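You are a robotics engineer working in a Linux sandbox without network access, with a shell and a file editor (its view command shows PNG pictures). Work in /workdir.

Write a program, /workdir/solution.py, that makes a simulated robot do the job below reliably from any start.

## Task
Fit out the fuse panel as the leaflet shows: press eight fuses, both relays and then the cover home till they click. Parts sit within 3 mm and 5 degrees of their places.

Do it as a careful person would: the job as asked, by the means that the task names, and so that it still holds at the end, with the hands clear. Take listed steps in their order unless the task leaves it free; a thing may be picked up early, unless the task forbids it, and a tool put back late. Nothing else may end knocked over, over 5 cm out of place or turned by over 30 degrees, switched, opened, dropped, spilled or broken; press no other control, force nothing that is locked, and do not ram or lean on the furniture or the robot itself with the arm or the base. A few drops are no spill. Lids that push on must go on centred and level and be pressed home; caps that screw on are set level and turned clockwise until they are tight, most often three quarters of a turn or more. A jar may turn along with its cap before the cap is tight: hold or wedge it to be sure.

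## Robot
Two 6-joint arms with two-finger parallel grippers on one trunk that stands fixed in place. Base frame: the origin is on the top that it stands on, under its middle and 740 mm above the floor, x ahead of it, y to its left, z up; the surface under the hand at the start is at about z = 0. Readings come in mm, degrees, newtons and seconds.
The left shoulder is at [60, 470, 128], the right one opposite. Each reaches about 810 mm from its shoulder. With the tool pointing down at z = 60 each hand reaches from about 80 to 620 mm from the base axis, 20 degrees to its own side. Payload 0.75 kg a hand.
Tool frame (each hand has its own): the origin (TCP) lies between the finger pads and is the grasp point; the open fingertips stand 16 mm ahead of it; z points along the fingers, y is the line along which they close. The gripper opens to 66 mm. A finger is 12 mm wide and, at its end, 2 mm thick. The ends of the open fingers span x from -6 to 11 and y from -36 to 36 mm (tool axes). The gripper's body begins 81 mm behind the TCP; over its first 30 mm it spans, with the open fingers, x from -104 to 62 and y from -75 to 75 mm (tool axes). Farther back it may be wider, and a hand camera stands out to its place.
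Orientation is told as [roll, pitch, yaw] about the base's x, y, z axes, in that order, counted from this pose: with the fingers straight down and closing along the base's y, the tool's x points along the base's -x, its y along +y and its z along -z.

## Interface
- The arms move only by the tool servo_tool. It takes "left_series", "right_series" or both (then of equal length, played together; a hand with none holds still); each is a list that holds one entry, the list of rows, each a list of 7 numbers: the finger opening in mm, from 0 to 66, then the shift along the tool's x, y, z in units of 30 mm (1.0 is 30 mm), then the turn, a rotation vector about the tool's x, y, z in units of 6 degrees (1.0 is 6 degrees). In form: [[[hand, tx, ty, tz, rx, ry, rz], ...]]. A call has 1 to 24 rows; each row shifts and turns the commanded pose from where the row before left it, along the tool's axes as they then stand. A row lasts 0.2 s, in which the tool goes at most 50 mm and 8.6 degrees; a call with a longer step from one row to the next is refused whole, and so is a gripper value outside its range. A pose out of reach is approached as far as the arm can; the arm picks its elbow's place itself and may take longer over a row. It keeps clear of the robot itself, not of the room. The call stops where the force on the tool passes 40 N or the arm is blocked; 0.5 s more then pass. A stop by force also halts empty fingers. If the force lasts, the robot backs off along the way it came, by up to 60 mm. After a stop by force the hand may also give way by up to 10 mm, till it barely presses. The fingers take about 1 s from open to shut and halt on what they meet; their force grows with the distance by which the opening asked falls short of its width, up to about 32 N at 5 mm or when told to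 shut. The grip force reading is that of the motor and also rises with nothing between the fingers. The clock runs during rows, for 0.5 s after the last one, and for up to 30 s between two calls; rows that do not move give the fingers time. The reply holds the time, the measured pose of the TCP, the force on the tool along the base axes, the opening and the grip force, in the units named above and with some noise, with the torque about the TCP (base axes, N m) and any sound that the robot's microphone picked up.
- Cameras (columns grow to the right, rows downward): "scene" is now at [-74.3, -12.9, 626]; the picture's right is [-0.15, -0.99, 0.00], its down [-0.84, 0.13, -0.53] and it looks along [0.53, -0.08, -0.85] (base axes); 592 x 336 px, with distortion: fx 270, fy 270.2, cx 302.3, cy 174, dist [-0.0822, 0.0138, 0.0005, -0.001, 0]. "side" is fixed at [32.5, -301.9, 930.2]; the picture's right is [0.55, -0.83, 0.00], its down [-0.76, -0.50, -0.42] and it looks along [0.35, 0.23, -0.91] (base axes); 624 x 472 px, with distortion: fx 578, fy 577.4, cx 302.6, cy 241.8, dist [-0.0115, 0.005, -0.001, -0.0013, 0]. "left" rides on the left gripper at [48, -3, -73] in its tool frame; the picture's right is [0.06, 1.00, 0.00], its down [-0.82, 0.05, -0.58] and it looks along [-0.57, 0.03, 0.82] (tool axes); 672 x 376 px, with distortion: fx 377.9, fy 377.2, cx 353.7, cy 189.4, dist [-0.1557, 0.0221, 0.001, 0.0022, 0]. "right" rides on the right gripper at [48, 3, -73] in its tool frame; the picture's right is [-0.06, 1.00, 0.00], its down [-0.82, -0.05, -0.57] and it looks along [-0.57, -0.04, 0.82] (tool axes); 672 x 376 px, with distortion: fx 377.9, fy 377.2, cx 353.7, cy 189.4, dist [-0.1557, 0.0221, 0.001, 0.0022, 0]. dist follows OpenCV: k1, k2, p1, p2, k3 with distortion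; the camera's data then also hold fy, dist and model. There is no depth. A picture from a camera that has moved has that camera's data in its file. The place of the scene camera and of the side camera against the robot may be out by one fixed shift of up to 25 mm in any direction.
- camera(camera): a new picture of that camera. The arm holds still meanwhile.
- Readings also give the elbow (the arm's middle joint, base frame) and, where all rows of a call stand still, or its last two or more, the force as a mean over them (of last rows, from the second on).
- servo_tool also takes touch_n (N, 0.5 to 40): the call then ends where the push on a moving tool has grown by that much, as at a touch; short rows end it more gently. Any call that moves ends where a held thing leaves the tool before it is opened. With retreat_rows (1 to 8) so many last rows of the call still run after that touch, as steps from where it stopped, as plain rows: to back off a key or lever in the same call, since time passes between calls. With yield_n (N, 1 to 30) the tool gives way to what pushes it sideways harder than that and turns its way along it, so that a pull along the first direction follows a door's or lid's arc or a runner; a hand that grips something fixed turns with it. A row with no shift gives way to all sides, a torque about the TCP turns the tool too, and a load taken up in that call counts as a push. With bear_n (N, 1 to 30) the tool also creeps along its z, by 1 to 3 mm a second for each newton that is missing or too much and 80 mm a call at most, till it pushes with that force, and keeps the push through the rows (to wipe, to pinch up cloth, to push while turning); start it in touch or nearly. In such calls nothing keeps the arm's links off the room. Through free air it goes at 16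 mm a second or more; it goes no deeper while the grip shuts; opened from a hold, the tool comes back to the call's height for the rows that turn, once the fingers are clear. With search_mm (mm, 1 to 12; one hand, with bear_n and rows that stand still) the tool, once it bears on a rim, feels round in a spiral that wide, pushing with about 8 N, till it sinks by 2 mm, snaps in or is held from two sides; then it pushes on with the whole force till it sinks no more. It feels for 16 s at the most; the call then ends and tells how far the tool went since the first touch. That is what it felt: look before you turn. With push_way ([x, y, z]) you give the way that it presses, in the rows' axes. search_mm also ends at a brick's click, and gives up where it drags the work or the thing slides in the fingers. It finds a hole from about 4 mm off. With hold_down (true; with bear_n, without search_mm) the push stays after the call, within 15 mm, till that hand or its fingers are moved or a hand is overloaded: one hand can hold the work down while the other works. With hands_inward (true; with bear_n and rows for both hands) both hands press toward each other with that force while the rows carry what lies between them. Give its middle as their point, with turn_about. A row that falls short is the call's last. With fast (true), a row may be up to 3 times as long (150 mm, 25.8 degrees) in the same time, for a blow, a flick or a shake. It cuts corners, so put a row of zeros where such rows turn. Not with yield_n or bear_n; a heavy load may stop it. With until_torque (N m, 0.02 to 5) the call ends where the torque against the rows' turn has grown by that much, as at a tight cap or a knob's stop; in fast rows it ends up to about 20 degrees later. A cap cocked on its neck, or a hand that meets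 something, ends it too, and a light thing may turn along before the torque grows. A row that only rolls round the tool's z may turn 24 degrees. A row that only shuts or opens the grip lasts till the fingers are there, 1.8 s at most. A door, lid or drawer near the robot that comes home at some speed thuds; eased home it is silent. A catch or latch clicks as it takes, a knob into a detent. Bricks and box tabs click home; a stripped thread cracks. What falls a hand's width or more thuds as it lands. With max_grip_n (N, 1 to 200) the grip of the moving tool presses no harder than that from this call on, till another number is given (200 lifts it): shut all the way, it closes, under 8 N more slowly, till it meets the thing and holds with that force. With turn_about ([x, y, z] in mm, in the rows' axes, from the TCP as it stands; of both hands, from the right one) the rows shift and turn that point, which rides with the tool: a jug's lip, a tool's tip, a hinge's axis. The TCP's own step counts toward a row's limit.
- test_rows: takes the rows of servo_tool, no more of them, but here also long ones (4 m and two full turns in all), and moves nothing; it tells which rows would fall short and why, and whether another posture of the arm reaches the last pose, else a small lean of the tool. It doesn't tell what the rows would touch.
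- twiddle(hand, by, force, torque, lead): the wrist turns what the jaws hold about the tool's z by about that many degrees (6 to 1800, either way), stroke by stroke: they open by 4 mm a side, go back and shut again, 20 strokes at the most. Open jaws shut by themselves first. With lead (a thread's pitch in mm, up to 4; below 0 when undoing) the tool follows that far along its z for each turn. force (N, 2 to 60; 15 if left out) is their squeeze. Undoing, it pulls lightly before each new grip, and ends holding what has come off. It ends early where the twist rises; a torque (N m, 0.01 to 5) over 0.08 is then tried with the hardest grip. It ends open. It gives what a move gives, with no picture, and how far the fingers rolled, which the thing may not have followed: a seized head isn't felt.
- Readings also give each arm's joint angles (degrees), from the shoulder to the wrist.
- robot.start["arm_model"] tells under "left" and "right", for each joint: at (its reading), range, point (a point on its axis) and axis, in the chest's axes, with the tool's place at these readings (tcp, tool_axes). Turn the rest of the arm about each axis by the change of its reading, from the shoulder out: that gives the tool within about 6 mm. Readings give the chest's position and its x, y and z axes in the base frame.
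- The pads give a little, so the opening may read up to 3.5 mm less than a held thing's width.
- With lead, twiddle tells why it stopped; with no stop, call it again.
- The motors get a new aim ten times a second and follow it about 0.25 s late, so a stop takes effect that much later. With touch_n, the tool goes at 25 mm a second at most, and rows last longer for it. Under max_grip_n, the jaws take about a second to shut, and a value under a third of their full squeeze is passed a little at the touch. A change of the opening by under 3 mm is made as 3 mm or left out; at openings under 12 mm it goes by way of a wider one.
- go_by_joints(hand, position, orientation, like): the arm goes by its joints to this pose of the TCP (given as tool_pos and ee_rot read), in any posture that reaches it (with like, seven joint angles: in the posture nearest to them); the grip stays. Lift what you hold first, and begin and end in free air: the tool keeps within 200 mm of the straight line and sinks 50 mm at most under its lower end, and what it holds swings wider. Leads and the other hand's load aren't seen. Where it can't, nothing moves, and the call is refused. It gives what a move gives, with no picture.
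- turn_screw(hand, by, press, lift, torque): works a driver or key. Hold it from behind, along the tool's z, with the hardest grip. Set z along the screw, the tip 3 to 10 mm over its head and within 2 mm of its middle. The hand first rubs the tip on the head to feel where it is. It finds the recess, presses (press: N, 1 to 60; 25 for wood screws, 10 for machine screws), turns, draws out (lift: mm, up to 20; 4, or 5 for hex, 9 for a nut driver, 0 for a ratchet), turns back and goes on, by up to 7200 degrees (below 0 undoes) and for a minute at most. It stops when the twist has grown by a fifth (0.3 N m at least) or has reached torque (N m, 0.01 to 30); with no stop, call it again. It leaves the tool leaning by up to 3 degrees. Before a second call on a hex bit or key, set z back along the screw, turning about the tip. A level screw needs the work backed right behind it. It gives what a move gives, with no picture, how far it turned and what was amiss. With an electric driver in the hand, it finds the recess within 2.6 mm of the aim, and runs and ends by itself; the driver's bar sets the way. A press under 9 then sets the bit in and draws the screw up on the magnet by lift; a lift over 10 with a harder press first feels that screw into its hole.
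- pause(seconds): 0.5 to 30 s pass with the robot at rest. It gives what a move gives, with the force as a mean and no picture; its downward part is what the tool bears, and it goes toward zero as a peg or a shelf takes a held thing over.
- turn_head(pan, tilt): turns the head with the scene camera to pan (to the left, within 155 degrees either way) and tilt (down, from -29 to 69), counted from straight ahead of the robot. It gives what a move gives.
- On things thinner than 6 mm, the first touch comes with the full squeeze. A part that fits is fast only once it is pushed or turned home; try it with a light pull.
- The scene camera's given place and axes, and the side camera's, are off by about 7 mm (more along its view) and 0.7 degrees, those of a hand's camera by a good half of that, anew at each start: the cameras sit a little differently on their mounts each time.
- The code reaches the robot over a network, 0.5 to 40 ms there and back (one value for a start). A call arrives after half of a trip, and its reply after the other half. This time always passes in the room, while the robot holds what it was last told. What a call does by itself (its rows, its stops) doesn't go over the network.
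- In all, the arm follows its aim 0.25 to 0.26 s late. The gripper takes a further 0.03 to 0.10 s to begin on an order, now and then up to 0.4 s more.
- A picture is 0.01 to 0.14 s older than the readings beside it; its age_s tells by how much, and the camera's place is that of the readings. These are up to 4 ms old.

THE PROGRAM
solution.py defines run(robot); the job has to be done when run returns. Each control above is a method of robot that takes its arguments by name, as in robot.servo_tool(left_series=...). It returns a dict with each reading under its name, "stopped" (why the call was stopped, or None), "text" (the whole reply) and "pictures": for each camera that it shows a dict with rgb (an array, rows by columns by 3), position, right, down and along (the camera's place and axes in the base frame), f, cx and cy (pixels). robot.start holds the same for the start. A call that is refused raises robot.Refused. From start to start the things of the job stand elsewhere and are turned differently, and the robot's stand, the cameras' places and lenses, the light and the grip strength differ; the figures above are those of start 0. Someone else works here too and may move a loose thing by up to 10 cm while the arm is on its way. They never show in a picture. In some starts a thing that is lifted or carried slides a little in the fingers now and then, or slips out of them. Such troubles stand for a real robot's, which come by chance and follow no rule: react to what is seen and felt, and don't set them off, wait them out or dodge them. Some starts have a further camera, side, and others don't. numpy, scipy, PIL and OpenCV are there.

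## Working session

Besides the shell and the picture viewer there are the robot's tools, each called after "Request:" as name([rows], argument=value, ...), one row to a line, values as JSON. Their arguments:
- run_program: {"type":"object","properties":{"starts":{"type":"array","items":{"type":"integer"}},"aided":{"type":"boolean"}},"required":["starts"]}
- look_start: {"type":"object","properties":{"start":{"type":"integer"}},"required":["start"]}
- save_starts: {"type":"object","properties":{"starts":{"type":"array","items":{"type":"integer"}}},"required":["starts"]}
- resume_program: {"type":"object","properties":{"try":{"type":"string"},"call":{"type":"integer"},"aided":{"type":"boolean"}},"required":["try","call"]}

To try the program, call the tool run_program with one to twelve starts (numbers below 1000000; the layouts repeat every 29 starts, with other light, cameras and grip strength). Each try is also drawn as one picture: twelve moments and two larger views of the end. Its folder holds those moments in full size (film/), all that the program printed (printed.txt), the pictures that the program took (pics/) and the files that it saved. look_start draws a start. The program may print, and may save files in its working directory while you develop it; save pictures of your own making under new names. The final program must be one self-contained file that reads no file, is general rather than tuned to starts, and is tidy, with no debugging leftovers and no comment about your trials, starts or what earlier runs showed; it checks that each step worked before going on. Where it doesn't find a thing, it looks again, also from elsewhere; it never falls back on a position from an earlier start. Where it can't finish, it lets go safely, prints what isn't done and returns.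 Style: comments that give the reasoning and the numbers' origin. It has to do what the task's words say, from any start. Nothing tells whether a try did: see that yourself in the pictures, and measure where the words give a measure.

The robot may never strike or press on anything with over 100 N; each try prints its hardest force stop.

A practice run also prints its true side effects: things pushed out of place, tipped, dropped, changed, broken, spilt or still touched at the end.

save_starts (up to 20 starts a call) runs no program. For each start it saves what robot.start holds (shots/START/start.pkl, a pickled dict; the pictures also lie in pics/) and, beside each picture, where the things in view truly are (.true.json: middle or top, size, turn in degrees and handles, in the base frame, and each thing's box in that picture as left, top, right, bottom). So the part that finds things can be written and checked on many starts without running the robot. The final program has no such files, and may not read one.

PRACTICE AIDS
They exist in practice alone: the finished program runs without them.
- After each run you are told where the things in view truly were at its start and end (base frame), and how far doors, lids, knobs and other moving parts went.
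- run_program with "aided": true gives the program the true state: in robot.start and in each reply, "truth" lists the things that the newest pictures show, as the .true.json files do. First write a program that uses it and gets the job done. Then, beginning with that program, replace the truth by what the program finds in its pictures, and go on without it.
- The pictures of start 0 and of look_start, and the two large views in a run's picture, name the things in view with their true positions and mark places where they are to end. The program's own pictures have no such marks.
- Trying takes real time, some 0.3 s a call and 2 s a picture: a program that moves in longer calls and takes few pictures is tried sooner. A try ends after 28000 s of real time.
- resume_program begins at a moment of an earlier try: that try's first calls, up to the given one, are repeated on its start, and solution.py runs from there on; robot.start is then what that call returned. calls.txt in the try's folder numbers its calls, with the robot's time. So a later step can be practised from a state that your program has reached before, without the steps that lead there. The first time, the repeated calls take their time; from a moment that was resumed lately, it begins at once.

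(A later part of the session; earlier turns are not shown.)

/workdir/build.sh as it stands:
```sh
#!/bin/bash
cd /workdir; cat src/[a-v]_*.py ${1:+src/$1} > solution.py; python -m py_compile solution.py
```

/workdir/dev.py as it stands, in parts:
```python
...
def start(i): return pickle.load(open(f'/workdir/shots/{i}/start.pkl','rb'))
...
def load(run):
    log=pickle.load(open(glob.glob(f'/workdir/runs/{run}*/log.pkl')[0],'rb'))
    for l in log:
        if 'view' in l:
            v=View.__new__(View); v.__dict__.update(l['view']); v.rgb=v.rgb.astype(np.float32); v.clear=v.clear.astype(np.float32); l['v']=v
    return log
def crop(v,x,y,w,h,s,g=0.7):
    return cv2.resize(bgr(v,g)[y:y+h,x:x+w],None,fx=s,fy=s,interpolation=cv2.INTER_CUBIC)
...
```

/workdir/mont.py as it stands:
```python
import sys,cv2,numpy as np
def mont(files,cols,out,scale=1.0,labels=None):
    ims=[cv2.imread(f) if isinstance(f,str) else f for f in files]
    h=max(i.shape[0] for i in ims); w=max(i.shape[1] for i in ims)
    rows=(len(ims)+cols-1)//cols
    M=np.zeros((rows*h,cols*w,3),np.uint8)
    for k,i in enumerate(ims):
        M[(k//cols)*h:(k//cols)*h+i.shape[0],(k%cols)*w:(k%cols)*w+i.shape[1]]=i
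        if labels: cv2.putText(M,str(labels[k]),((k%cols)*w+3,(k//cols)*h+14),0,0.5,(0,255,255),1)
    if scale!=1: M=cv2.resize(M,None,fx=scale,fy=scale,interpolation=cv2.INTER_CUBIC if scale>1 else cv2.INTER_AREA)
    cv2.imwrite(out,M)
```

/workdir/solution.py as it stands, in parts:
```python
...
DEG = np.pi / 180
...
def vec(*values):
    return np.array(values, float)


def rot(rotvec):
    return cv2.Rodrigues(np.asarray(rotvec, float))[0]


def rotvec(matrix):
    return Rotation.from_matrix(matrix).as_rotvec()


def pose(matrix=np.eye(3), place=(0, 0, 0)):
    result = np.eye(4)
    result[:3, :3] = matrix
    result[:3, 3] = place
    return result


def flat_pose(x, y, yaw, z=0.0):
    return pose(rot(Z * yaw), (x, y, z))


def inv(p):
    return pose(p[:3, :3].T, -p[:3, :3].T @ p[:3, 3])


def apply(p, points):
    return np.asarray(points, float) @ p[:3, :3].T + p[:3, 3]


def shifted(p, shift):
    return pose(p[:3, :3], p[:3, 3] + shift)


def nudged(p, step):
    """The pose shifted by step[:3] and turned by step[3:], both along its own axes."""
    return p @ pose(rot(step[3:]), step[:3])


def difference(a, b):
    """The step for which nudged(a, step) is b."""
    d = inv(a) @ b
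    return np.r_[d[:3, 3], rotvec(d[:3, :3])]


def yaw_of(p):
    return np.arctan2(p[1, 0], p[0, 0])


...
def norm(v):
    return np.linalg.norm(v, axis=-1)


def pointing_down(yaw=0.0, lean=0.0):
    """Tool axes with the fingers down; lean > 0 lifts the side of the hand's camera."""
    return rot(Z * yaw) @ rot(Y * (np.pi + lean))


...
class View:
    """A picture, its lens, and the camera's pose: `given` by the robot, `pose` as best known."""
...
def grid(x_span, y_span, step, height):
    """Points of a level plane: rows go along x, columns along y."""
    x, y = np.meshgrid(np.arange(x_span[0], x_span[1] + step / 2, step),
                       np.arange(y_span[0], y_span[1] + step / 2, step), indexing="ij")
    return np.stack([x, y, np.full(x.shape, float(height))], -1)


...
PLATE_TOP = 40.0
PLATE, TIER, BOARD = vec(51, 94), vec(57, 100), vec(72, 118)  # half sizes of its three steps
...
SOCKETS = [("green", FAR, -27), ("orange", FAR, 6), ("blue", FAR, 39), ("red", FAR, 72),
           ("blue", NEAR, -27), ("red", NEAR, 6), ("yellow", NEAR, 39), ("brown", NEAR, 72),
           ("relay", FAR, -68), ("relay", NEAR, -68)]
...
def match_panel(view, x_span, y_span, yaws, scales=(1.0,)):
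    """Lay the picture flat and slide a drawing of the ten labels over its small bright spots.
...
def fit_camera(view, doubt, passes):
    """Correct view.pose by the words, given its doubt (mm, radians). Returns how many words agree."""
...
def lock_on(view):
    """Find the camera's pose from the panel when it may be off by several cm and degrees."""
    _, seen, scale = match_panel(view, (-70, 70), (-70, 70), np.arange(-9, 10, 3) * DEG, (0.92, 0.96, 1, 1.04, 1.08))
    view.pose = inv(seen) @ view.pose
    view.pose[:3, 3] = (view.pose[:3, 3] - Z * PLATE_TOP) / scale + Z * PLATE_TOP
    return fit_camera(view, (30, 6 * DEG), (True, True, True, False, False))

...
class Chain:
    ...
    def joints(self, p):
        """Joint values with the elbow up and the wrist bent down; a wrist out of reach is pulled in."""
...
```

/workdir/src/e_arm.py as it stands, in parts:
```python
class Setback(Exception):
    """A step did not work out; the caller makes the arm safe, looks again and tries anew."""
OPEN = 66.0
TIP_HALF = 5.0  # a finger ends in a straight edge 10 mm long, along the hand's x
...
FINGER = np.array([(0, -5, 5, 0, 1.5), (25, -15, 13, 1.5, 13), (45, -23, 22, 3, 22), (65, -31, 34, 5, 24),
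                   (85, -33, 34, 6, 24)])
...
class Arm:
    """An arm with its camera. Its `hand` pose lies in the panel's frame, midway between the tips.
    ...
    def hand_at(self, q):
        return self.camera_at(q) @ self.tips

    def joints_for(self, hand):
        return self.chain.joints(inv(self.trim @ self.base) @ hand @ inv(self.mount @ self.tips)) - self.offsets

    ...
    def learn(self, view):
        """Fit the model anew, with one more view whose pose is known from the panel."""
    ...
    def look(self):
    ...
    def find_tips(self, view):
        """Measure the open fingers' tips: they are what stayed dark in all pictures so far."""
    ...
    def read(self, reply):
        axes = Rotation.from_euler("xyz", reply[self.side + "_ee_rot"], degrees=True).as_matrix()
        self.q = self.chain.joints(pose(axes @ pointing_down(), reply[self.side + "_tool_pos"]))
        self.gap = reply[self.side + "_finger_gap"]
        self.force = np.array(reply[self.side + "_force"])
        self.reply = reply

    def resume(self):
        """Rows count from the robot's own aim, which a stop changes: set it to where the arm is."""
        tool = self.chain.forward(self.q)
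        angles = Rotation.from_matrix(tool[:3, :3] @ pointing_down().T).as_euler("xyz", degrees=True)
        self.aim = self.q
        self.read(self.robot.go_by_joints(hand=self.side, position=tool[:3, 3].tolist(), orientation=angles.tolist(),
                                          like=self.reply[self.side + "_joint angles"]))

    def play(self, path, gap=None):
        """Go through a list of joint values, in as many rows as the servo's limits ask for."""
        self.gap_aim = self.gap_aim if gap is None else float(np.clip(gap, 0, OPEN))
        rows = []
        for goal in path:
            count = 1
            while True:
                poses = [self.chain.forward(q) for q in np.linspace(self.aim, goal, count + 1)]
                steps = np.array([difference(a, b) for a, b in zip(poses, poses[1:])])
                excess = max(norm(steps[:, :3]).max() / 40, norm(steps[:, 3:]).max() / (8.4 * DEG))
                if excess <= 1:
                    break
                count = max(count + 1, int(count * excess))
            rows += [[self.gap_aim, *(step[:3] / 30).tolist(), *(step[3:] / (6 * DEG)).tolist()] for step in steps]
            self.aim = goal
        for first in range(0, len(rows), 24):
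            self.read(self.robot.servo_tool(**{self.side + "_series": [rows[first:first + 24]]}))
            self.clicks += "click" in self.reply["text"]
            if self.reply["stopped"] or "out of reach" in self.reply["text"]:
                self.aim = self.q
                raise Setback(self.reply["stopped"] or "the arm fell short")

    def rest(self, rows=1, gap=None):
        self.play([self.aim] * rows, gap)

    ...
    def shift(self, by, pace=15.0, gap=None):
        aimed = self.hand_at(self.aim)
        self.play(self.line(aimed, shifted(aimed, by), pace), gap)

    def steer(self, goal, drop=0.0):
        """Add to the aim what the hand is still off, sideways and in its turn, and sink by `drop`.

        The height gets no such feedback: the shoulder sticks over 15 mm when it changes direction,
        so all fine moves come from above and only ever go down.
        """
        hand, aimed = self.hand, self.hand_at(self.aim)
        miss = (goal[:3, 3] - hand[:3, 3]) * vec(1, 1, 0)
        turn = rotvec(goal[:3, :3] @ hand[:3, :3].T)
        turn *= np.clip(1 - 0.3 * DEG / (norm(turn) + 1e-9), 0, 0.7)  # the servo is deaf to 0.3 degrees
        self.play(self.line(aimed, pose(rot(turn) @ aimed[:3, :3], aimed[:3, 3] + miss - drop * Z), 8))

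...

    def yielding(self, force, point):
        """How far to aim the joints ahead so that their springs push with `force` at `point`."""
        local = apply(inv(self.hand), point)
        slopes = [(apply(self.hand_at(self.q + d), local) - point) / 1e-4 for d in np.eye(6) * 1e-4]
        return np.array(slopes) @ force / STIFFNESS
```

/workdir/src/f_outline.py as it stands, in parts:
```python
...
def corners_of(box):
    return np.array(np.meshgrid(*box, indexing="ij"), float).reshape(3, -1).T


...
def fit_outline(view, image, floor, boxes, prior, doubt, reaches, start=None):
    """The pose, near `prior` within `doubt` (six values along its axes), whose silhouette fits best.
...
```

View /workdir/v/a.png

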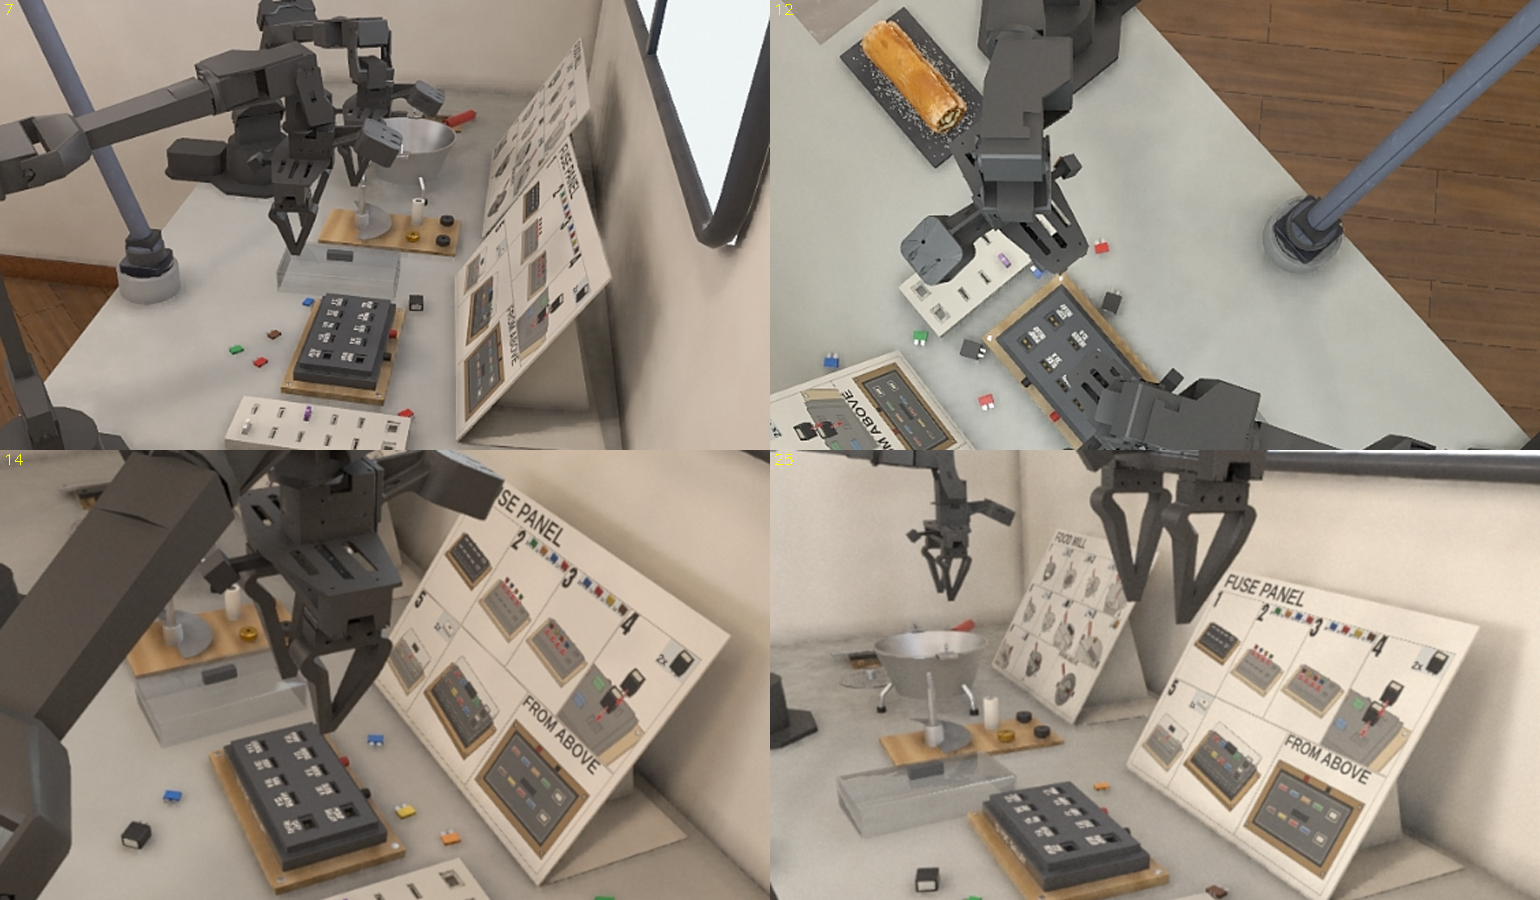

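```bash
cd /workdir && python3 - <<'E'
s=open('src/e_arm.py').read()
a=s.index("    def steer(self, goal, drop=0.0):"); b=s.index("    def yielding(")
s=s[:a]+'''    def steer(self, goal):
        """Turn each joint by what it is off; one that turns round has its slack taken up as well."""
        hand = self.hand
        turn = rotvec(goal[:3, :3] @ hand[:3, :3].T)
        turn *= np.clip(1 - 0.4 * DEG / (norm(turn) + 1e-9), 0, 0.8)  # the servo is deaf to 0.4 degrees
        want = self.joints_for(pose(rot(turn) @ hand[:3, :3], goal[:3, 3])) - self.q
        take_up = (np.sign(want) * SLACK / 2 - self.slack) * np.clip(np.abs(want) / (0.08 * DEG), 0, 1)
        count = 1 + int(norm(goal[:3, 3] - hand[:3, 3]) / 10)
        self.play(np.linspace(self.aim + take_up, self.aim + take_up + want, count + 1)[1:])

    def sink(self, goal, within=0.6):
        """Come down onto a pose in shrinking steps; false if something holds the hand up before.

        The shoulder's slack is over a centimetre in height, so fine moves only ever go down.
        """
        stuck = 0.0
        for _ in range(12):
            miss = self.hand[:3, 3] - goal[:3, 3]
            if miss[2] < 0.5 and (norm(miss[:2]) < within or miss[2] < -0.5):
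                break
            drop = max(miss[2] - max(min(0.3 * miss[2], 4), 2 * (norm(miss[:2]) - within)) * (miss[2] > 1.5), 0)
            self.steer(shifted(goal, Z * (miss[2] - drop)))
            sunk = miss[2] + goal[2, 3] - self.hand[2, 3]
            stuck = stuck + drop if sunk < 0.25 * drop else 0.0
            if stuck > 5:
                return False
        return True

'''+s[b:]
s=s.replace('''* 1e3
''','''* 1e3

# Friction lets a joint stand still while its aim turns round; this is a little under that angle.
SLACK = vec(0.25, 1.0, 0.6, 0, 0, 0) * DEG
''',1)
s=s.replace("            self.aim = goal\n","            self.slack = np.clip(self.slack + goal - self.aim, -SLACK / 2, SLACK / 2)\n            self.aim = goal\n")
s=s.replace("        self.aim = self.q\n        self.read(self.robot.go_by","        self.aim, self.slack = self.q, np.zeros(6)\n        self.read(self.robot.go_by")
open('src/e_arm.py','w').write(s)
E
cat > src/g_room.py <<'E'

# ---------------------------------------------------------------- the things, and room for the hand

class Shape:
    """A part's own frame starts in the middle of its head: x runs to the pins, y along its width."""

    def __init__(self, name, boxes, length, seated):
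        self.name, self.boxes, self.seated = name, boxes, seated  # seated: height of the head when home
        self.body = np.array([(0, boxes[-1][0][1]), *boxes[0][1:]], float)
        self.whole = np.array([(0, length), *boxes[0][1:]], float)
        self.middle, self.half = self.body.mean(1), np.ptp(self.body, axis=1) / 2


# Sizes from outlines in close pictures; the fuse is the standard blade type, with a rim on its head.
FUSE = Shape("fuse", [((0, 2.2), (-9.55, 9.55), (-2.55, 2.55)), ((2.2, 12.3), (-9.25, 9.25), (-2.2, 2.2))], 18.8, 50.0)
RELAY = Shape("relay", [((0, 23), (-11, 11), (-7.5, 7.5))], 31.0, 60.0)

HOLDER = ((-115, 115), (-45, 45), (0, 18))
COVER = ((-98, 98), (-55, 55), (0, 45))
COVER_HANDLE = ((-25, 25), (-5, 5), (45, 56))
LEAFLET_LEAN = 35 * DEG
LEAFLET = ((0, 3), (-210, 210), (0, 323))


class Part:
    def __init__(self, name, p):
        self.name, self.pose = name, p
        self.shape = RELAY if name == "relay" else FUSE
        self.home = False

    @property
    def middle(self):
        return apply(self.pose, self.shape.middle)


def skin(box, spacing):
    """Points on the faces of a box."""
    axes = [np.linspace(low, high, 2 + int((high - low) / spacing)) for low, high in box]
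    points = np.array(np.meshgrid(*axes)).reshape(3, -1).T
    return points[(points[..., None] == np.array(box)).any((1, 2))]


# The rest of the hand, measured like FINGER: rails, camera, the motor that stands out behind, and the wrist.
HAND_BODY = np.vstack([skin(box, 19) for box in (
    ((-26, 26), (-76, 76), (-118, -86)), ((40, 70), (-18, 18), (-115, -86)), ((-140, -80), (-27, 27), (-168, -112)),
    ((-108, 58), (-30, 30), (-130, -97)), ((-50, 35), (-36, 36), (-250, -130)))])


def hand_skin(gap):
    """Points on the hand, and the room that each needs: the farther from the tips, the less sure it is."""
    depths = vec(0, 2, 4, 7, 10, 14, 18, 23, 29, 36, 44, 53, 63, 74, 85)
    x0, x1, inner, outer = (np.interp(depths, FINGER[:, 0], column) for column in FINGER.T[1:])
    fingers = [np.c_[x0 + share * (x1 - x0), way * (gap / 2 + y), -depths]
               for share in (0, 0.33, 0.67, 1) for y in (inner, outer) for way in (-1, 1)]
    points = np.vstack(fingers + [HAND_BODY])
    return points, 0.7 - 0.045 * points[:, 2]


def distances(points, blocks):
    """From each point to the nearest of some (pose, box) blocks; below 0 inside one."""
    frames = np.array([p for p, _ in blocks], np.float32)
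    boxes = np.array([box for _, box in blocks], np.float32)
    local = (np.float32(points) - frames[:, None, :3, 3]) @ frames[:, :3, :3]
    beyond = np.maximum(boxes[:, None, :, 0] - local, local - boxes[:, None, :, 1])
    return (norm(np.maximum(beyond, 0)) + np.minimum(beyond.max(-1), 0)).min(0)


class Room:
    """What stands on the table, in the panel's frame."""

    def __init__(self, panel):
        self.robot_base = inv(panel)
        self.parts = []
        self.holder = self.cover = None
        self.leaflet = pose(rot(Y * LEAFLET_LEAN), (177, 3, 0))

    def blocks(self, without=None):
        here = np.eye(4)
        steps = (BOARD, 10), (TIER, 28), (PLATE, PLATE_TOP)
        blocks = [(here, ((-x, x), (-y, y), (0, z))) for (x, y), z in steps]
        blocks += [(here, ((57, 75), (y - 8, y + 8), (0, 28))) for y in (-30, 30)]  # the two terminal posts
        blocks += [(self.robot_base, ((-55, 55), (-55, 55), (0, 130))), (self.robot_base, ((-40, 40), (-40, 40), (0, 700)))]
        blocks += [(self.leaflet, LEAFLET)]
        blocks += [(part.pose, part.shape.whole) for part in self.parts if part is not without]
        if self.holder is not None:  # spare fuses stand 10 mm out of its slots
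            blocks += [(self.holder, HOLDER), (self.holder, ((-105, 105), (-32, 32), (0, 29)))]
        if self.cover is not None and without is not COVER:
            blocks += [(self.cover, COVER), (self.cover, COVER_HANDLE)]
        return blocks

    def clearance(self, arm, hand, gap, without=None, load=()):
        """Room to spare round the hand, the forearm and `load` (points in the hand's frame)."""
        points, needs = hand_skin(gap)
        wrist, elbow = apply(hand, (0, 0, -216)), apply(arm.base, arm.chain.elbow(arm.joints_for(hand)))
        body = apply(hand, points)
        table = (body[:, 2] - needs)[points[:, 2] < -20].min()
        points = np.vstack([body, np.linspace(wrist, elbow, 9), apply(hand, np.reshape(load, (-1, 3)))])
        needs = np.r_[needs, np.full(9, 45), np.zeros(len(load))]
        return min(table + 3, (distances(points, self.blocks(without)) - needs).min())

    def allows(self, arm, hand, gap, without=None, margin=4 * DEG):
        """Whether the arm can come straight down onto this pose."""
        return (all(arm.chain.margin(arm.joints_for(shifted(hand, Z * up))) > margin for up in (0, 60))
                and all(self.clearance(arm, shifted(hand, Z * up), gap, without) > 0 for up in (0, 25, 60)))
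E
cat > src/h_plan.py <<'E'

# ---------------------------------------------------------------- planning

TRAVEL_HEIGHT = 115.0  # tips over the cover, the cake and the seated relays, with the arm's sag to spare


def raised(arm, hand, height):
    """Joint values up a vertical line to that height, as far as the arm can follow it."""
    path = [arm.joints_for(hand)]
    for up in np.arange(20, height - hand[2, 3] + 20, 20):
        q = arm.joints_for(shifted(hand, Z * up))
        if arm.chain.margin(q) < DEG or np.abs(q - path[-1]).max() > 30 * DEG:
            break
        path.append(q)
    return path


def travel(arm, room, goal, gap=None, held=None, load=()):
    """Rise, swing across by the joints, and come down to `goal`."""
    height = TRAVEL_HEIGHT - min([0, *(np.reshape(load, (-1, 3)) @ goal[2, :3])])
    up, down = raised(arm, arm.hand_at(arm.aim), height)[1:] or [arm.aim], raised(arm, goal, height)[::-1]
    best = -np.inf, None
    for tuck, lift in sorted(((t, k) for t in (0, 15, -15, 30) for k in (0, 7, 14, 22)), key=lambda b: norm(vec(*b))):
        # Where the straight swing would graze something, the shoulder lifts and the elbow bends on the way.
        count = 2 + int(np.abs(down[0] - up[-1]).max() / (16 * DEG))
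        share = np.linspace(0, 1, count + 1)[1:, None]
        swing = up[-1] + share * (down[0] - up[-1]) + np.sin(np.pi * share) * vec(0, -lift, tuck, 0, 0, 0) * DEG
        spare = min(room.clearance(arm, arm.hand_at(q), OPEN, held, load) for q in swing[:-1])
        if all(arm.chain.margin(q) > 0 for q in swing[:-1]) and spare > best[0]:
            best = spare, swing
        if best[0] > 25:
            break
    if best[0] < 3:
        raise Setback("no free way for the arm")
    arm.play(up)
    arm.play([*best[1], *down], gap)


def upright_grip(shape, tilt):
    """The hand in a lying part's frame, leaning back over its head by `tilt`, camera side down.

    Turned by a right angle, the part stands upright with the camera looking down on its head. The
    lower corner of the tips sits just over the table; the other one stays clear of the plate.
    """
    corner = vec(2.0 if shape is FUSE else 6.0, 0, max(0.6 - shape.half[2], -4.0))
    return pose(pointing_down(0, -tilt), corner + TIP_HALF * vec(np.cos(tilt), 0, np.sin(tilt)))


def seat_of(shape, x, y):
    """A part's pose in its socket, with the side that lay on top toward the robot."""
    return pose(np.column_stack([-Z, -Y, -X]), (x, y, shape.seated))


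def opening(width, slack):
    return min(width + 2 * slack, OPEN)


def free_spots(room, part):
    """Places with open table round them, the nearest to the panel first: the model is best there."""
    spots = grid((-250, 150), (-330, 250), 20, 8).reshape(-1, 3)
    spots = spots[distances(spots, room.blocks(part)) > 26]
    return spots[np.argsort(norm(spots))] * vec(1, 1, 0)


def stagings(arm, room, part, tilt):
    """Yield poses, flat on the table, from which the arm can take the part with its upright grip."""
    grip, gap = upright_grip(part.shape, tilt), opening(2 * part.shape.half[1], 7)
    for margin in (14 * DEG, 7 * DEG):
        for spot in free_spots(room, part):
            for heading in np.arange(0, 360, 15) * DEG:
                lying = flat_pose(*spot[:2], heading, part.shape.half[2]) @ pose(place=-part.shape.middle)
                # The part never lands exactly as planned, so the take must also work a little off.
                if all(room.allows(arm, nudged(lying, vec(way * 3, way * 3, 0, 0, 0, way * 4 * DEG)) @ grip, gap, part, margin)
                       for way in (-1, 1)):
                    yield lying
                    break


def fetch_grips(part):
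    """Ways to pinch a part as it lies, the surest first: (hand, opening, the part once it is squeezed)."""
    shape, axes = part.shape, part.pose[:3, :3]
    corners = apply(part.pose, corners_of(shape.whole))
    flat = abs(axes[2, 2]) > 0.8
    options = []
    for axis, cost in ((1, 0), (0, 3), (2, 5)):  # across its width, end to end, across its thickness
        if abs(axes[2, axis]) > 0.72:
            continue
        square = np.arctan2(axes[1, axis], axes[0, axis])
        for skew in (0, 12, -12, 24, -24, 36, -36):
            across = rot(Z * (square + skew * DEG)) @ X
            extent = corners @ across
            centre = part.middle + across * ((extent.max() + extent.min()) / 2 - part.middle @ across)
            squeezed = pose(rot(Z * skew * DEG) @ axes, centre + rot(Z * skew * DEG) @ (part.pose[:3, 3] - centre))
            lowest = max(corners[:, 2].min() + 0.8, centre[2] - 5)
            for side in (-90, 90):
                for lean in vec(0, 15, -15, 30, -30, 45, -45) * DEG:
                    turned = pointing_down(square + (skew + side) * DEG, lean)
                    for rise in np.arange(0, corners[:, 2].max() - lowest - 3.5, 4):
                        hand = pose(turned, (*centre[:2], lowest + rise + TIP_HALF * abs(np.sin(lean))))
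                        for slack, tight in ((6, 0), (3.5, 2), (2, 4)):
                            options.append((cost + abs(skew) / 5 + abs(lean) * 3 * flat + rise / 3 + tight,
                                            hand, opening(np.ptp(extent), slack), squeezed))
    options.sort(key=lambda option: option[0])
    return [option[1:] for option in options]


def laid_down(shape, hand, held, lying):
    """The hand's pose that lays a held part as nearly as it can in the pose `lying`.

    The hand only swings about its closing line, by 60 degrees at most: a part topples the rest.
    """
    up = held[:3, 2] * np.sign(held[2, 2] + 1e-9)
    line = hand[:3, 1]
    swing = rot(line * np.clip(np.arctan2(np.cross(up, Z) @ line, up[2]), -60 * DEG, 60 * DEG))
    tipped = swing @ held[:3, :3]
    turn = rot(Z * (yaw_of(lying) - yaw_of(tipped))) @ swing
    move = pose(turn, apply(lying, shape.middle) - turn @ apply(held, shape.middle))
    ends = np.vstack([apply(move @ held, corners_of(shape.whole)), apply(move @ hand, TIP_HALF * np.array([X, -X]))])
    return shifted(move @ hand, Z * (0.5 - ends[:, 2].min()))
E
cat > src/x_exp.py <<'E'

import pickle,itertools,time
LOG=[]; TAG=['']
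PY={0: -10, 1: -60, 2: -60, 3: -10}
def run(robot):
    try: run_(robot)
    finally: pickle.dump(LOG,open('log.pkl','wb'))
def run_(robot):
    np.set_printoptions(precision=2,suppress=True,linewidth=200)
    s,panel,_=match_panel(View(robot.start['pictures']['scene']),(150,550),(-350,350),np.arange(-30,31,3)*DEG)
    L,R=Arm(robot,'left',panel),Arm(robot,'right',panel); room=Room(panel)
    truth=robot.start['truth']; H=[t for t in truth if t['name']=='fuse holder'][0]; toW=inv(flat_pose(355,H['centre'][1]+196.7,0))
    room.holder=toW@flat_pose(*H['centre'][:2],0)
    for t in truth:
        n=t['name'].split()[0]
        if n in('green','orange','blue','red','yellow','brown','relay'):
            p=Part(n,None); p.pose=toW@flat_pose(*t['centre'][:2],(t['yaw']+90)*DEG,p.shape.half[2])@pose(place=(-p.shape.whole[0,1]/2,0,0)); room.parts.append(p)
        if n=='clear': room.cover=toW@flat_pose(*t['centre'][:2],t['yaw']*DEG)
    print([p.name for p in room.parts])
    _read=R.read
    def rd(r):
        _read(r); LOG.append(dict(kind='mv',tag=TAG[0],q=R.q,aim=R.aim,hand=R.hand,aimed=R.hand_at(R.aim),F=R.force,gap=R.gap,t=r['time_s'],grip=r['right_grip_force']))
    R.read=rd
    def pic(tag,**kw):
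        v=R.look(); d=dict(v.__dict__); d['rgb']=v.rgb.astype(np.uint8); d['clear']=v.clear.astype(np.uint8)
        LOG.append(dict(kind='pic',tag=tag,view=d,q=R.q,hand=R.hand,tips=R.tips,gap=R.gap,**kw)); return v
    L.play([L.chain.joints(pose(pointing_down(),(330,400,260)))])
    def watch(arm,target,yaw,lean,dist):
        h=pose(pointing_down(yaw,lean)); c=h@inv(arm.tips); ray=c[:3,2]
        return pose(h[:3,:3],target-ray*dist-c[:3,3])
    for k,(yaw,lean,dist,tg) in enumerate([(90,15,270,(0,-10)),(45,10,220,(0,0)),(0,10,230,(0,0)),(130,35,210,(0,0)),(180,40,220,(0,0)),(90,-15,300,(0,0))]):
        q=R.joints_for(watch(R,vec(*tg,40),yaw*DEG,lean*DEG,dist))
        if R.chain.margin(q)<2*DEG: print(k,'unreachable',q/DEG); continue
        R.play([q,q]); v=pic('cal'); p0=v.pose
        n=lock_on(v) if len(R.sightings)<3 else fit_camera(v,(10,3*DEG),(True,True,False,False))
        d=difference(p0@R.tips,v.pose@R.tips); print(k,n,d[:3],d[3:]/DEG)
        LOG[-1]['n']=n; LOG[-1]['view']['pose']=v.pose
        if n>=8: R.learn(v)
    for y in (-100,-200,-300):
        q=R.joints_for(pose(pointing_down(60*DEG),(-170,y+60,120))); R.play([q,q]); v=pic('table')
    W=np.percentile(v.rgb[v.clear>0.5],60,axis=0)
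    t0=R.tips; print('tips',R.find_tips(v),difference(t0,R.tips),W)
    HUE=dict(red=(1,-.5,-.5),green=(-.5,1,-.5),blue=(-.8,-.2,1),orange=(1,0,-1),brown=(1,0,-1),yellow=(.5,.5,-1))
    def like(v,p):
        c=v.rgb/W
        return (np.maximum(0.6-c.mean(2),0) if p.name=='relay' else c@vec(*HUE[p.name])).astype(np.float32)
    def refine(p,tag):
        v=pic(tag,name=p.name); q,s=fit_outline(v,like(v,p),0.04,p.shape.boxes,p.pose,np.r_[4,4,1.5,vec(.5,.5,5)*DEG],(16,12,6,3,2))
        d=difference(p.pose,q); print(tag,p.name,round(s,2),d[:3],d[3:]/DEG); LOG[-1]['part']=q
        if s>0.5: p.pose=q
    def sink(g,w=0.6):
        n=len(LOG); ok=R.sink(g,w); print('  sink',ok,len(LOG)-n,R.hand[:3,3]-g[:3,3],R.force)
    for name,x,y in [SOCKETS[0],SOCKETS[8],SOCKETS[3],SOCKETS[5],SOCKETS[9]]:
        tilt=45*DEG; t0=time.time(); plan=None
        for part in sorted([p for p in room.parts if p.name==name and not p.home],key=lambda p:p.middle[0]):
            spots=list(itertools.islice(stagings(R,room,part,tilt),10))
            for hand,gap,held in fetch_grips(part)[:400]:
                if room.allows(R,hand,gap,part):
                    for lying in spots:
                        put=laid_down(part.shape,hand,held,lying)
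                        if room.allows(R,put,gap,part): plan=hand,gap,held,lying,put; break
                if plan: break
            if plan: break
        print('=====',name,part.middle,'plan',plan is not None,time.time()-t0)
        if not plan: continue
        print('stage',lying[:3,3],yaw_of(lying)/DEG,gap)
        G=inv(part.pose)@hand; TAG[0]='pick'
        travel(R,room,shifted(hand,Z*45),gap); refine(part,'over'); sink(part.pose@G)
        R.rest(1,0); print('gap',R.gap); TAG[0]='put'
        travel(R,room,shifted(put,Z*12),None,part); sink(put,1.5); R.rest(1,gap); part.pose=lying
        R.shift(Z*55); refine(part,'put')
        G=upright_grip(part.shape,tilt); TAG[0]='take'
        travel(R,room,shifted(part.pose@G,Z*22),opening(2*part.shape.half[1],7)); refine(part,'t22'); sink(part.pose@G); refine(part,'t0')
        inhand=inv(R.hand)@part.pose; R.rest(1,0); print('gap',R.gap); inhand=pose(inhand[:3,:3],inhand[:3,3]*vec(1,0,1))
        R.shift(Z*60); part.pose=R.hand@inhand; refine(part,'tlift'); G=inv(part.pose)@R.hand; print('G',G[:3,3])
        seat=seat_of(part.shape,x,y); g=seat@G; TAG[0]='ins'
        h0=PLATE_TOP+part.shape.whole[0,1]-part.shape.seated
        travel(R,room,shifted(g,Z*(h0+12)),None,part)
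        for h in (h0+7,h0+2):
            sink(shifted(g,Z*h)); v=pic('h%d'%(h-h0),name=name,part=R.hand@inv(G)); p0=v.pose; n=fit_camera(v,(1.5,0.4*DEG),(False,False)); R.trim=v.pose@inv(p0)@R.trim
            d=difference(p0@R.tips,v.pose@R.tips); print('fix',n,d[:3],d[3:]/DEG)
        for h in np.arange(h0,-1,-2):
            R.steer(shifted(g,Z*h)); P=R.hand@inv(G); print(round(h,1),P[:3,3]-(x,y,0),rotvec(P[:3,:3]@seat[:3,:3].T)/DEG,R.force,R.clicks)
            if P[2,3]-part.shape.seated-h>2.5: break
        pic('in',name=name,part=R.hand@inv(G))
        TAG[0]='press'; q0=R.aim; dq=R.yielding(-Z,seat[:3,3]); c0=R.clicks
        for f in (3,6,9,12,15,18,21):
            R.play([q0+dq*f]); P=R.hand@inv(G); print('f',f,P[:3,3]-(x,y,0),R.force,R.gap,R.clicks)
            if R.clicks>c0: print([l for l in R.reply['text'].split('\n') if 'click' in l]); break
            if norm(R.force)>33: break
        pic('pressed',name=name,part=R.hand@inv(G)); R.play([q0]); R.rest(1,opening(2*part.shape.half[1],3)); R.shift(Z*45); part.pose=seat; part.home=True
        pic('up',name=name,part=seat); R.trim=np.eye(4)
    R.shift(Z*70,gap=66); pic('end')
E
./build.sh x_exp.py && python3 -m py_compile solution.py
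```

```text
(no output)
```

Request:
run_program(starts=[2], aided=true)

```text
start 2: the program ran to its end; ended at 344 s after 320 calls; force stops 0; side effects: none; picture: runs/009_start2/film.png
truly, at the start (base frame, mm): red blade fuse middle [453.0, -386.0, 3.0], turned -159.0 degrees; blue blade fuse middle [179.0, -230.0, 3.0], turned 2.0 degrees; orange blade fuse middle [481.0, -15.0, 3.0], turned -98.0 degrees; green blade fuse middle [505.0, -215.0, 3.0], turned -141.0 degrees; brown blade fuse middle [406.0, -385.0, 3.0], turned 39.0 degrees; yellow blade fuse middle [235.0, -49.0, 3.0], turned -126.0 degrees; red blade fuse middle [182.0, -114.0, 3.0], turned 172.0 degrees; blue blade fuse middle [490.0, -165.0, 3.0], turned -169.0 degrees; relay middle [480.0, -109.0, 8.0], turned -129.0 degrees; relay middle [124.0, -68.0, 8.0], turned 63.0 degrees; clear panel cover middle [277.0, 150.0, 28.0], turned -1.0 degrees; purple blade fuse middle [335.0, -239.0, 18.0], turned -90.0 degrees; white blade fuse middle [263.0, -281.0, 18.0], turned -90.0 degrees; fuse holder middle [355.0, -260.0, 9.0], turned -90.0 degrees; brass crank nut middle [410.0, 290.0, 16.0], turned -90.0 degrees; leaflet middle [629.0, -60.0, 133.0], turned -90.0 degrees
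truly, at the end (base frame, mm): red blade fuse middle [338.0, -54.0, 41.0], turned 90.0 degrees; blue blade fuse middle [179.0, -230.0, 3.0], turned 2.0 degrees; orange blade fuse middle [481.0, -15.0, 3.0], turned -98.0 degrees; green blade fuse middle [385.0, -87.0, 40.0], turned 90.0 degrees; brown blade fuse middle [406.0, -385.0, 3.0], turned 39.0 degrees; yellow blade fuse middle [235.0, -49.0, 3.0], turned -126.0 degrees; red blade fuse middle [385.0, 12.0, 42.0], turned 90.0 degrees; blue blade fuse middle [490.0, -165.0, 3.0], turned -169.0 degrees; relay middle [338.0, -128.0, 47.0], turned 90.0 degrees; relay middle [373.0, -128.0, 48.0], turned 87.0 degrees; clear panel cover middle [277.0, 150.0, 28.0], turned -1.0 degrees; purple blade fuse middle [335.0, -239.0, 18.0], turned -90.0 degrees; fuse holder middle [355.0, -260.0, 9.0], turned -90.0 degrees; white blade fuse middle [263.0, -281.0, 18.0], turned -90.0 degrees; mill paddle middle [325.0, 325.0, 62.0], turned -90.0 degrees; bearing sleeve middle [410.0, 360.0, 32.0], turned -90.0 degrees
 True 3 [ 0.31 -0.87  0.29] [0.1 1.4 3.3]
put red 0.92 [-0.8   0.04  0.23] [-0.02 -0.05 -0.82]
t22 red 0.93 [ 0.05 -0.44 -0.9 ] [-0.19  0.31 -0.14]
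  sink False 10 [0.32 0.1  0.6 ] [-6.2 -9.8 14.6]
t0 red 0.93 [0.37 0.02 0.19] [-0.08 -0.62  0.19]
gap 17.9
tlift red 1.0 [ 0.04 -0.    0.03] [ 0.03  0.   -0.45]
G [5.16 0.05 1.91]
  sink True 2 [-0.5  -0.02 -2.24] [0.  3.1 1.4]
fix 10 [0.09 0.73 0.46] [ 0.19 -0.1  -0.11]
  sink True 7 [-0.1   0.12  0.22] [1.1 4.6 0.9]
fix 10 [ 0.11 -0.16 -0.03] [ 0.09 -0.13 -0.02]
8.8 [-0.25  0.09 59.62] [0.33 0.1  0.34] [0.3 0.6 4.3] 0
6.8 [ 0.24 -0.37 56.24] [ 0.05 -0.    0.28] [ 0.3 -0.7  3.1] 0
4.8 [ 0.12  0.   55.17] [-0.1  -0.1   0.44] [-0.5 -5.5  3.9] 0
2.8 [ 0.01  0.12 54.54] [-0.01 -0.3   0.32] [-0.9 -2.3  7.1] 0
0.8 [-0.01  0.75 54.  ] [ 0.07 -0.5   0.3 ] [-3.2 -3.6  9.4] 0
f 3 [ 0.05  1.41 52.16] [-1.6 -3.9 13. ] 17.9 0
f 6 [ 0.15  1.24 51.06] [-3.  -6.8 16.1] 17.9 0
f 9 [ 0.48  0.51 49.83] [-4.6 -8.3 20. ] 17.9 0
f 12 [ 0.58  0.29 49.63] [-3.6 -5.5 24.2] 17.9 0
f 15 [ 0.57  0.3  49.56] [-3.2 -1.8 28.7] 17.9 0
f 18 [ 0.56  0.35 49.49] [-3.7 -1.2 34.1] 17.9 0
===== relay [121.89 -43.18   7.5 ] plan True 0.4557473659515381
stage [112.98 -21.11   7.5 ] 105.0 34.00000000000001
over relay 0.72 [ 2.01 -2.62  0.49] [-0.35  0.23  0.5 ]
  sink True 12 [-0.18  0.85 -1.97] [-6.2 -4.6  1. ]
gap 21.4
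  sink True 0 [-2.67 -2.74 -1.32] [11.7 10.5  4.3]
put relay 0.8 [ 1.05  2.61 -1.68] [ 0.02 -2.92  0.06]
t22 relay 0.98 [-3.58  0.15  0.42] [-0.13  0.04  0.02]
  sink True 3 [-0.06 -0.16 -0.11] [1.6 0.  3. ]
t0 relay 0.84 [-0.05 -0.35  2.13] [0.09 3.93 1.19]
gap 21.4
tlift relay 0.99 [ 0.6  -0.07 -0.28] [ 0.46  0.15 -0.25]
G [ 9.   -0.09 -1.75]
  sink True 2 [-0.39 -0.15  0.44] [-1.3 -1.7  1.5]
fix 6 [-0.08  1.25  0.66] [ 0.22  0.   -0.19]
  sink True 4 [ 0.33 -0.38 -1.  ] [-2.8 -4.4 -0.6]
fix 6 [-0.41 -0.19  0.16] [ 0.12 -0.14  0.  ]
11.0 [ 0.62 -0.12 71.44] [ 0.26 -0.05  0.06] [-3.2 -4.3  1.1] 0
9.0 [ 0.3   0.56 68.99] [0.18 0.06 0.31] [0.4 0.3 2.3] 0
7.0 [ 0.3   0.47 68.59] [0.1  0.06 0.34] [-0.1  1.2  4.6] 0
5.0 [ 0.07  0.25 67.22] [ 0.26 -0.13  0.39] [0.6 2.4 6.2] 0
3.0 [-0.07  0.23 64.66] [ 0.35 -0.33  0.38] [-1.6 -0.5  8.9] 0
1.0 [ 0.2   0.26 63.16] [ 0.66 -0.43  0.25] [-3.7 -2.9 14.1] 0
f 3 [ 0.1   0.24 63.  ] [-5.4 -8.1 17.4] 21.4 0
f 6 [ 0.1   0.16 62.89] [-5.6 -6.8 20.6] 21.4 0
f 9 [-0.21 -0.11 62.35] [-5.2 -7.8 25.7] 21.4 0
f 12 [-0.01 -0.18 61.34] [-5.5 -6.5 28.6] 21.4 0
f 15 [-0.02  0.07 60.98] [-5.6 -5.3 34.3] 21.4 0
```

```bash
cd /workdir && sed -n 8,125p runs/009_start2/printed.txt | cut -c1-150; grep -i -c click runs/009_start2/calls.txt
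```

```text
tips True [ 7.69 -3.71 -4.85  0.    0.    0.  ] [168. 158. 146.]
===== green [ 147.95 -149.17    2.55] plan True 0.33298707008361816
stage [-128.41  -35.94    2.55] 105.0 31.100000000000005
over green 0.88 [ 2.09 -2.17 -0.03] [-0.01 -0.05  0.13]
  sink True 2 [-0.91  0.6  -0.52] [1.4 2.7 3.4]
gap 17.9
  sink True 2 [ 0.07 -0.92 -0.2 ] [-2.8 -5.7  0.9]
put green 0.85 [-0.13 -0.31 -0.16] [-0.12 -0.07 -0.73]
t22 green 0.94 [ 0.11 -0.57 -0.69] [-0.02  0.5  -0.12]
  sink False 8 [ 0.42 -0.31  0.85] [-2.7 -4.7  9.6]
t0 green 0.93 [0.05 0.01 0.44] [-0.14 -0.62  0.11]
gap 17.9
tlift green 0.9 [-0.19  0.05  0.62] [ 0.07 -0.06 -1.89]
G [5.28 0.13 1.3 ]
  sink True 3 [ 0.24 -0.14 -0.7 ] [-0.7  0.5  3. ]
fix 2 [0.4  0.67 0.24] [ 0.    0.06 -0.11]
  sink True 3 [-0.02  0.54  0.32] [-2.2 -2.3  2.1]
fix 2 [-0.14  0.07  0.14] [-0.08 -0.01  0.07]
8.8 [ 0.18 -0.18 59.23] [-0.14  0.01 -0.02] [0.5 1.3 3.4] 0
6.8 [-0.12  0.05 57.46] [-0.2  -0.1  -0.08] [0.4 1.3 4.2] 0
4.8 [ 0.07  0.59 56.63] [-0.19 -0.3  -0.07] [-1.3  1.3  6. ] 0
2.8 [-0.05  1.1  56.01] [-0.1  -0.59  0.11] [-1.5  0.7  8.9] 0
f 3 [-0.27  1.22 54.12] [-0.5 -1.7 12.3] 17.9 0
f 6 [-0.17  1.13 52.79] [-0.6  2.3 16.3] 17.9 0
f 9 [ 0.16  0.1  50.19] [-2.1 -2.5 18.1] 17.9 0
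f 12 [ 0.05  0.13 50.13] [-2.3 -5.5 21.5] 17.9 0
f 15 [ 0.05  0.13 50.02] [-2.9 -7.7 25.8] 17.9 0
f 18 [ 0.15  0.13 50.02] [-3.9 -5.6 30.7] 17.9 0
f 21 [ 0.15  0.16 49.92] [-4.7 -6.7 36.6] 17.9 0
===== relay [-227.44   -6.52    7.5 ] plan True 0.33060169219970703
stage [112.98  -1.11   7.5 ] 105.0 34.0
over relay 0.98 [-0.31  1.05  0.12] [-0.26 -3.3   0.28]
  sink True 6 [-0.3  -0.55 -1.06] [ 1.7  8.1 -2.1]
gap 21.4
  sink True 2 [-0.16  1.26  0.43] [0.9 0.9 2.3]
put relay 0.95 [1.98 0.06 2.47] [-0.16 -3.47 -0.45]
t22 relay 0.91 [-3.24 -0.18 -3.76] [-0.09  0.27  0.16]
  sink True 4 [-1.11 -1.24 -1.37] [-6.  -3.7  0.4]
t0 relay 0.69 [-0.19  0.18  0.41] [ 0.18  0.62 -0.4 ]
gap 21.4
tlift relay 0.9 [ 0.4  -0.13  1.06] [ 0.5  -0.08  0.81]
G [ 8.35  0.04 -3.17]
  sink True 3 [ 0.15 -0.59 -1.84] [-3.8 -6.8  0.9]
fix 3 [-0.03  1.05  0.51] [-0.19  0.01  0.04]
  sink True 4 [-0.04 -0.93 -1.32] [-2.4 -7.3  0.1]
fix 2 [ 0.15 -0.02  0.17] [-0.1   0.02  0.12]
11.0 [-0.21  0.84 71.77] [-0.08  0.06 -0.33] [-3.8 -6.7  0.5] 0
9.0 [ 0.46  0.39 70.3 ] [ 0.14 -0.13 -0.41] [-0.3  1.5  3.8] 0
7.0 [ 0.64 -0.15 68.43] [ 0.22 -0.33 -0.42] [-1.5  0.2  6.3] 0
5.0 [ 0.73  0.12 68.25] [ 0.07 -0.43 -0.16] [-2.4 -1.   8.9] 0
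f 3 [ 0.8   0.43 68.09] [-3.4 -2.1 15.7] 21.3 0
f 6 [ 0.9   0.53 68.09] [-2.3 -2.  17.8] 21.3 0
f 9 [ 1.    0.56 67.99] [-1.1 -0.2 20.9] 21.3 0
f 12 [ 0.69  0.9  68.01] [-3.8 -5.7 25.6] 21.3 0
f 15 [ 0.68  1.14 67.93] [-4.6 -5.  30.9] 21.3 0
f 18 [ 0.67  1.27 67.76] [-2.9 -4.3 34.1] 21.3 0
===== red [-172.55  -47.48    2.55] plan True 0.36351704597473145
stage [-128.41  -35.94    2.55] 105.0 31.099999999999994
over red 0.9 [ 1.11  0.83 -0.42] [ 0.01 -0.06 -0.22]
  sink True 3 [-0.21  0.01 -0.41] [ 0.1 -1.4  7.9]
gap 17.9
  sink True 2 [ 0.51 -1.    0.1 ] [-0.1 -1.4  2.6]
put red 0.91 [-1.37 -0.36  0.27] [-0.12 -0.06 -0.2 ]
t22 red 0.93 [ 0.06 -0.55 -1.43] [0.11 0.33 0.19]
  sink False 8 [0.38 0.13 1.01] [ -7.4 -13.5  17.4]
t0 red 0.91 [0.19 0.25 0.58] [-0.19 -0.71 -0.13]
gap 17.9
tlift red 1.0 [ 0.63 -0.09 -0.19] [-0.05  0.04  0.43]
G [4.77 0.07 2.13]
  sink True 2 [-0.    0.13 -0.32] [ 1.8  4.3 -0.6]
fix 2 [ 0.51 -0.36  0.34] [ 0.58  0.11 -0.7 ]
  sink True 4 [ 0.12  0.06 -1.08] [ 3.4 10.4 -1.7]
fix 2 [-0.1   0.14 -0.23] [-0.11 -0.03  0.1 ]
8.8 [-0.61 -0.04 58.15] [-0.05  0.2   0.02] [-0.2 -1.2  2.7] 0
6.8 [-0.6  -0.26 57.76] [-0.12  0.2  -0.05] [-1.7 -4.1  1.9] 0
4.8 [-0.18 -0.74 55.22] [-0.41  0.3  -0.02] [-3.7 -7.9  3.4] 0
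2.8 [-0.41  0.05 54.36] [-0.4  -0.1   0.09] [-4.3 -8.5  3.6] 0
0.8 [-0.28  1.97 54.01] [ 0.11 -0.6   0.2 ] [-3.4 -1.2  8.3] 0
f 3 [-0.09  1.99 53.85] [-4.6 -3.5 13.4] 17.9 0
f 6 [ 0.04  1.51 51.22] [-2.7 -4.2 15. ] 17.9 0
f 9 [ 0.44  1.26 49.56] [-4.1 -6.8 19.4] 17.9 0
f 12 [ 0.45  1.3  49.46] [-5.3 -7.4 22.7] 17.9 0
f 15 [ 0.45  1.3  49.37] [-6.4 -9.8 27.6] 17.9 0
f 18 [ 0.45  1.3  49.27] [-6.  -6.2 34. ] 17.9 0
===== red [  96.84 -319.67    2.55] plan True 0.34426331520080566
stage [-128.41  -35.94    2.55] 105.0 31.10000000000001
over red 0.9 [ 1.57 -1.34 -0.5 ] [-0.09 -0.04 -0.36]
  sink True 5 [-0.1   0.32 -0.03] [-9.2 -1.3  6.1]
gap 17.9
  sink True 3 [ 0.31 -0.87  0.29] [0.1 1.4 3.3]
put red 0.92 [-0.8   0.04  0.23] [-0.02 -0.05 -0.82]
t22 red 0.93 [ 0.05 -0.44 -0.9 ] [-0.19  0.31 -0.14]
  sink False 10 [0.32 0.1  0.6 ] [-6.2 -9.8 14.6]
t0 red 0.93 [0.37 0.02 0.19] [-0.08 -0.62  0.19]
gap 17.9
tlift red 1.0 [ 0.04 -0.    0.03] [ 0.03  0.   -0.45]
G [5.16 0.05 1.91]
  sink True 2 [-0.5  -0.02 -2.24] [0.  3.1 1.4]
fix 10 [0.09 0.73 0.46] [ 0.19 -0.1  -0.11]
  sink True 7 [-0.1   0.12  0.22] [1.1 4.6 0.9]
fix 10 [ 0.11 -0.16 -0.03] [ 0.09 -0.13 -0.02]
8.8 [-0.25  0.09 59.62] [0.33 0.1  0.34] [0.3 0.6 4.3] 0
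6.8 [ 0.24 -0.37 56.24] [ 0.05 -0.    0.28] [ 0.3 -0.7  3.1] 0
4.8 [ 0.12  0.   55.17] [-0.1  -0.1   0.44] [-0.5 -5.5  3.9] 0
2.8 [ 0.01  0.12 54.54] [-0.01 -0.3   0.32] [-0.9 -2.3  7.1] 0
0.8 [-0.01  0.75 54.  ] [ 0.07 -0.5   0.3 ] [-3.2 -3.6  9.4] 0
f 3 [ 0.05  1.41 52.16] [-1.6 -3.9 13. ] 17.9 0
f 6 [ 0.15  1.24 51.06] [-3.  -6.8 16.1] 17.9 0
f 9 [ 0.48  0.51 49.83] [-4.6 -8.3 20. ] 17.9 0
f 12 [ 0.58  0.29 49.63] [-3.6 -5.5 24.2] 17.9 0
f 15 [ 0.57  0.3  49.56] [-3.2 -1.8 28.7] 17.9 0
f 18 [ 0.56  0.35 49.49] [-3.7 -1.2 34.1] 17.9 0
===== relay [121.89 -43.18   7.5 ] plan True 0.4557473659515381
stage [112.98 -21.11   7.5 ] 105.0 34.00000000000001
over relay 0.72 [ 2.01 -2.62  0.49] [-0.35  0.23  0.5 ]
  sink True 12 [-0.18  0.85 -1.97] [-6.2 -4.6  1. ]
gap 21.4
  sink True 0 [-2.67 -2.74 -1.32] [11.7 10.5  4.3]
0
```

```bash
cd /workdir && cat > t.py <<'E'
from dev import *
log=load('009')
ims=[]
for l in log:
    if l['kind']=='pic' and l['tag'] in('h2','pressed','up'):
        im=crop(l['v'],250,0,190,200,1.6,0.6); cv2.putText(im,l['tag'],(5,20),0,0.6,(0,0,255),2); ims.append(im)
mont([ims[3*j+i] for i in range(3) for j in range(5)],5,'v/a.png')
E
python3 t.py
```

```text
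(no output)
```

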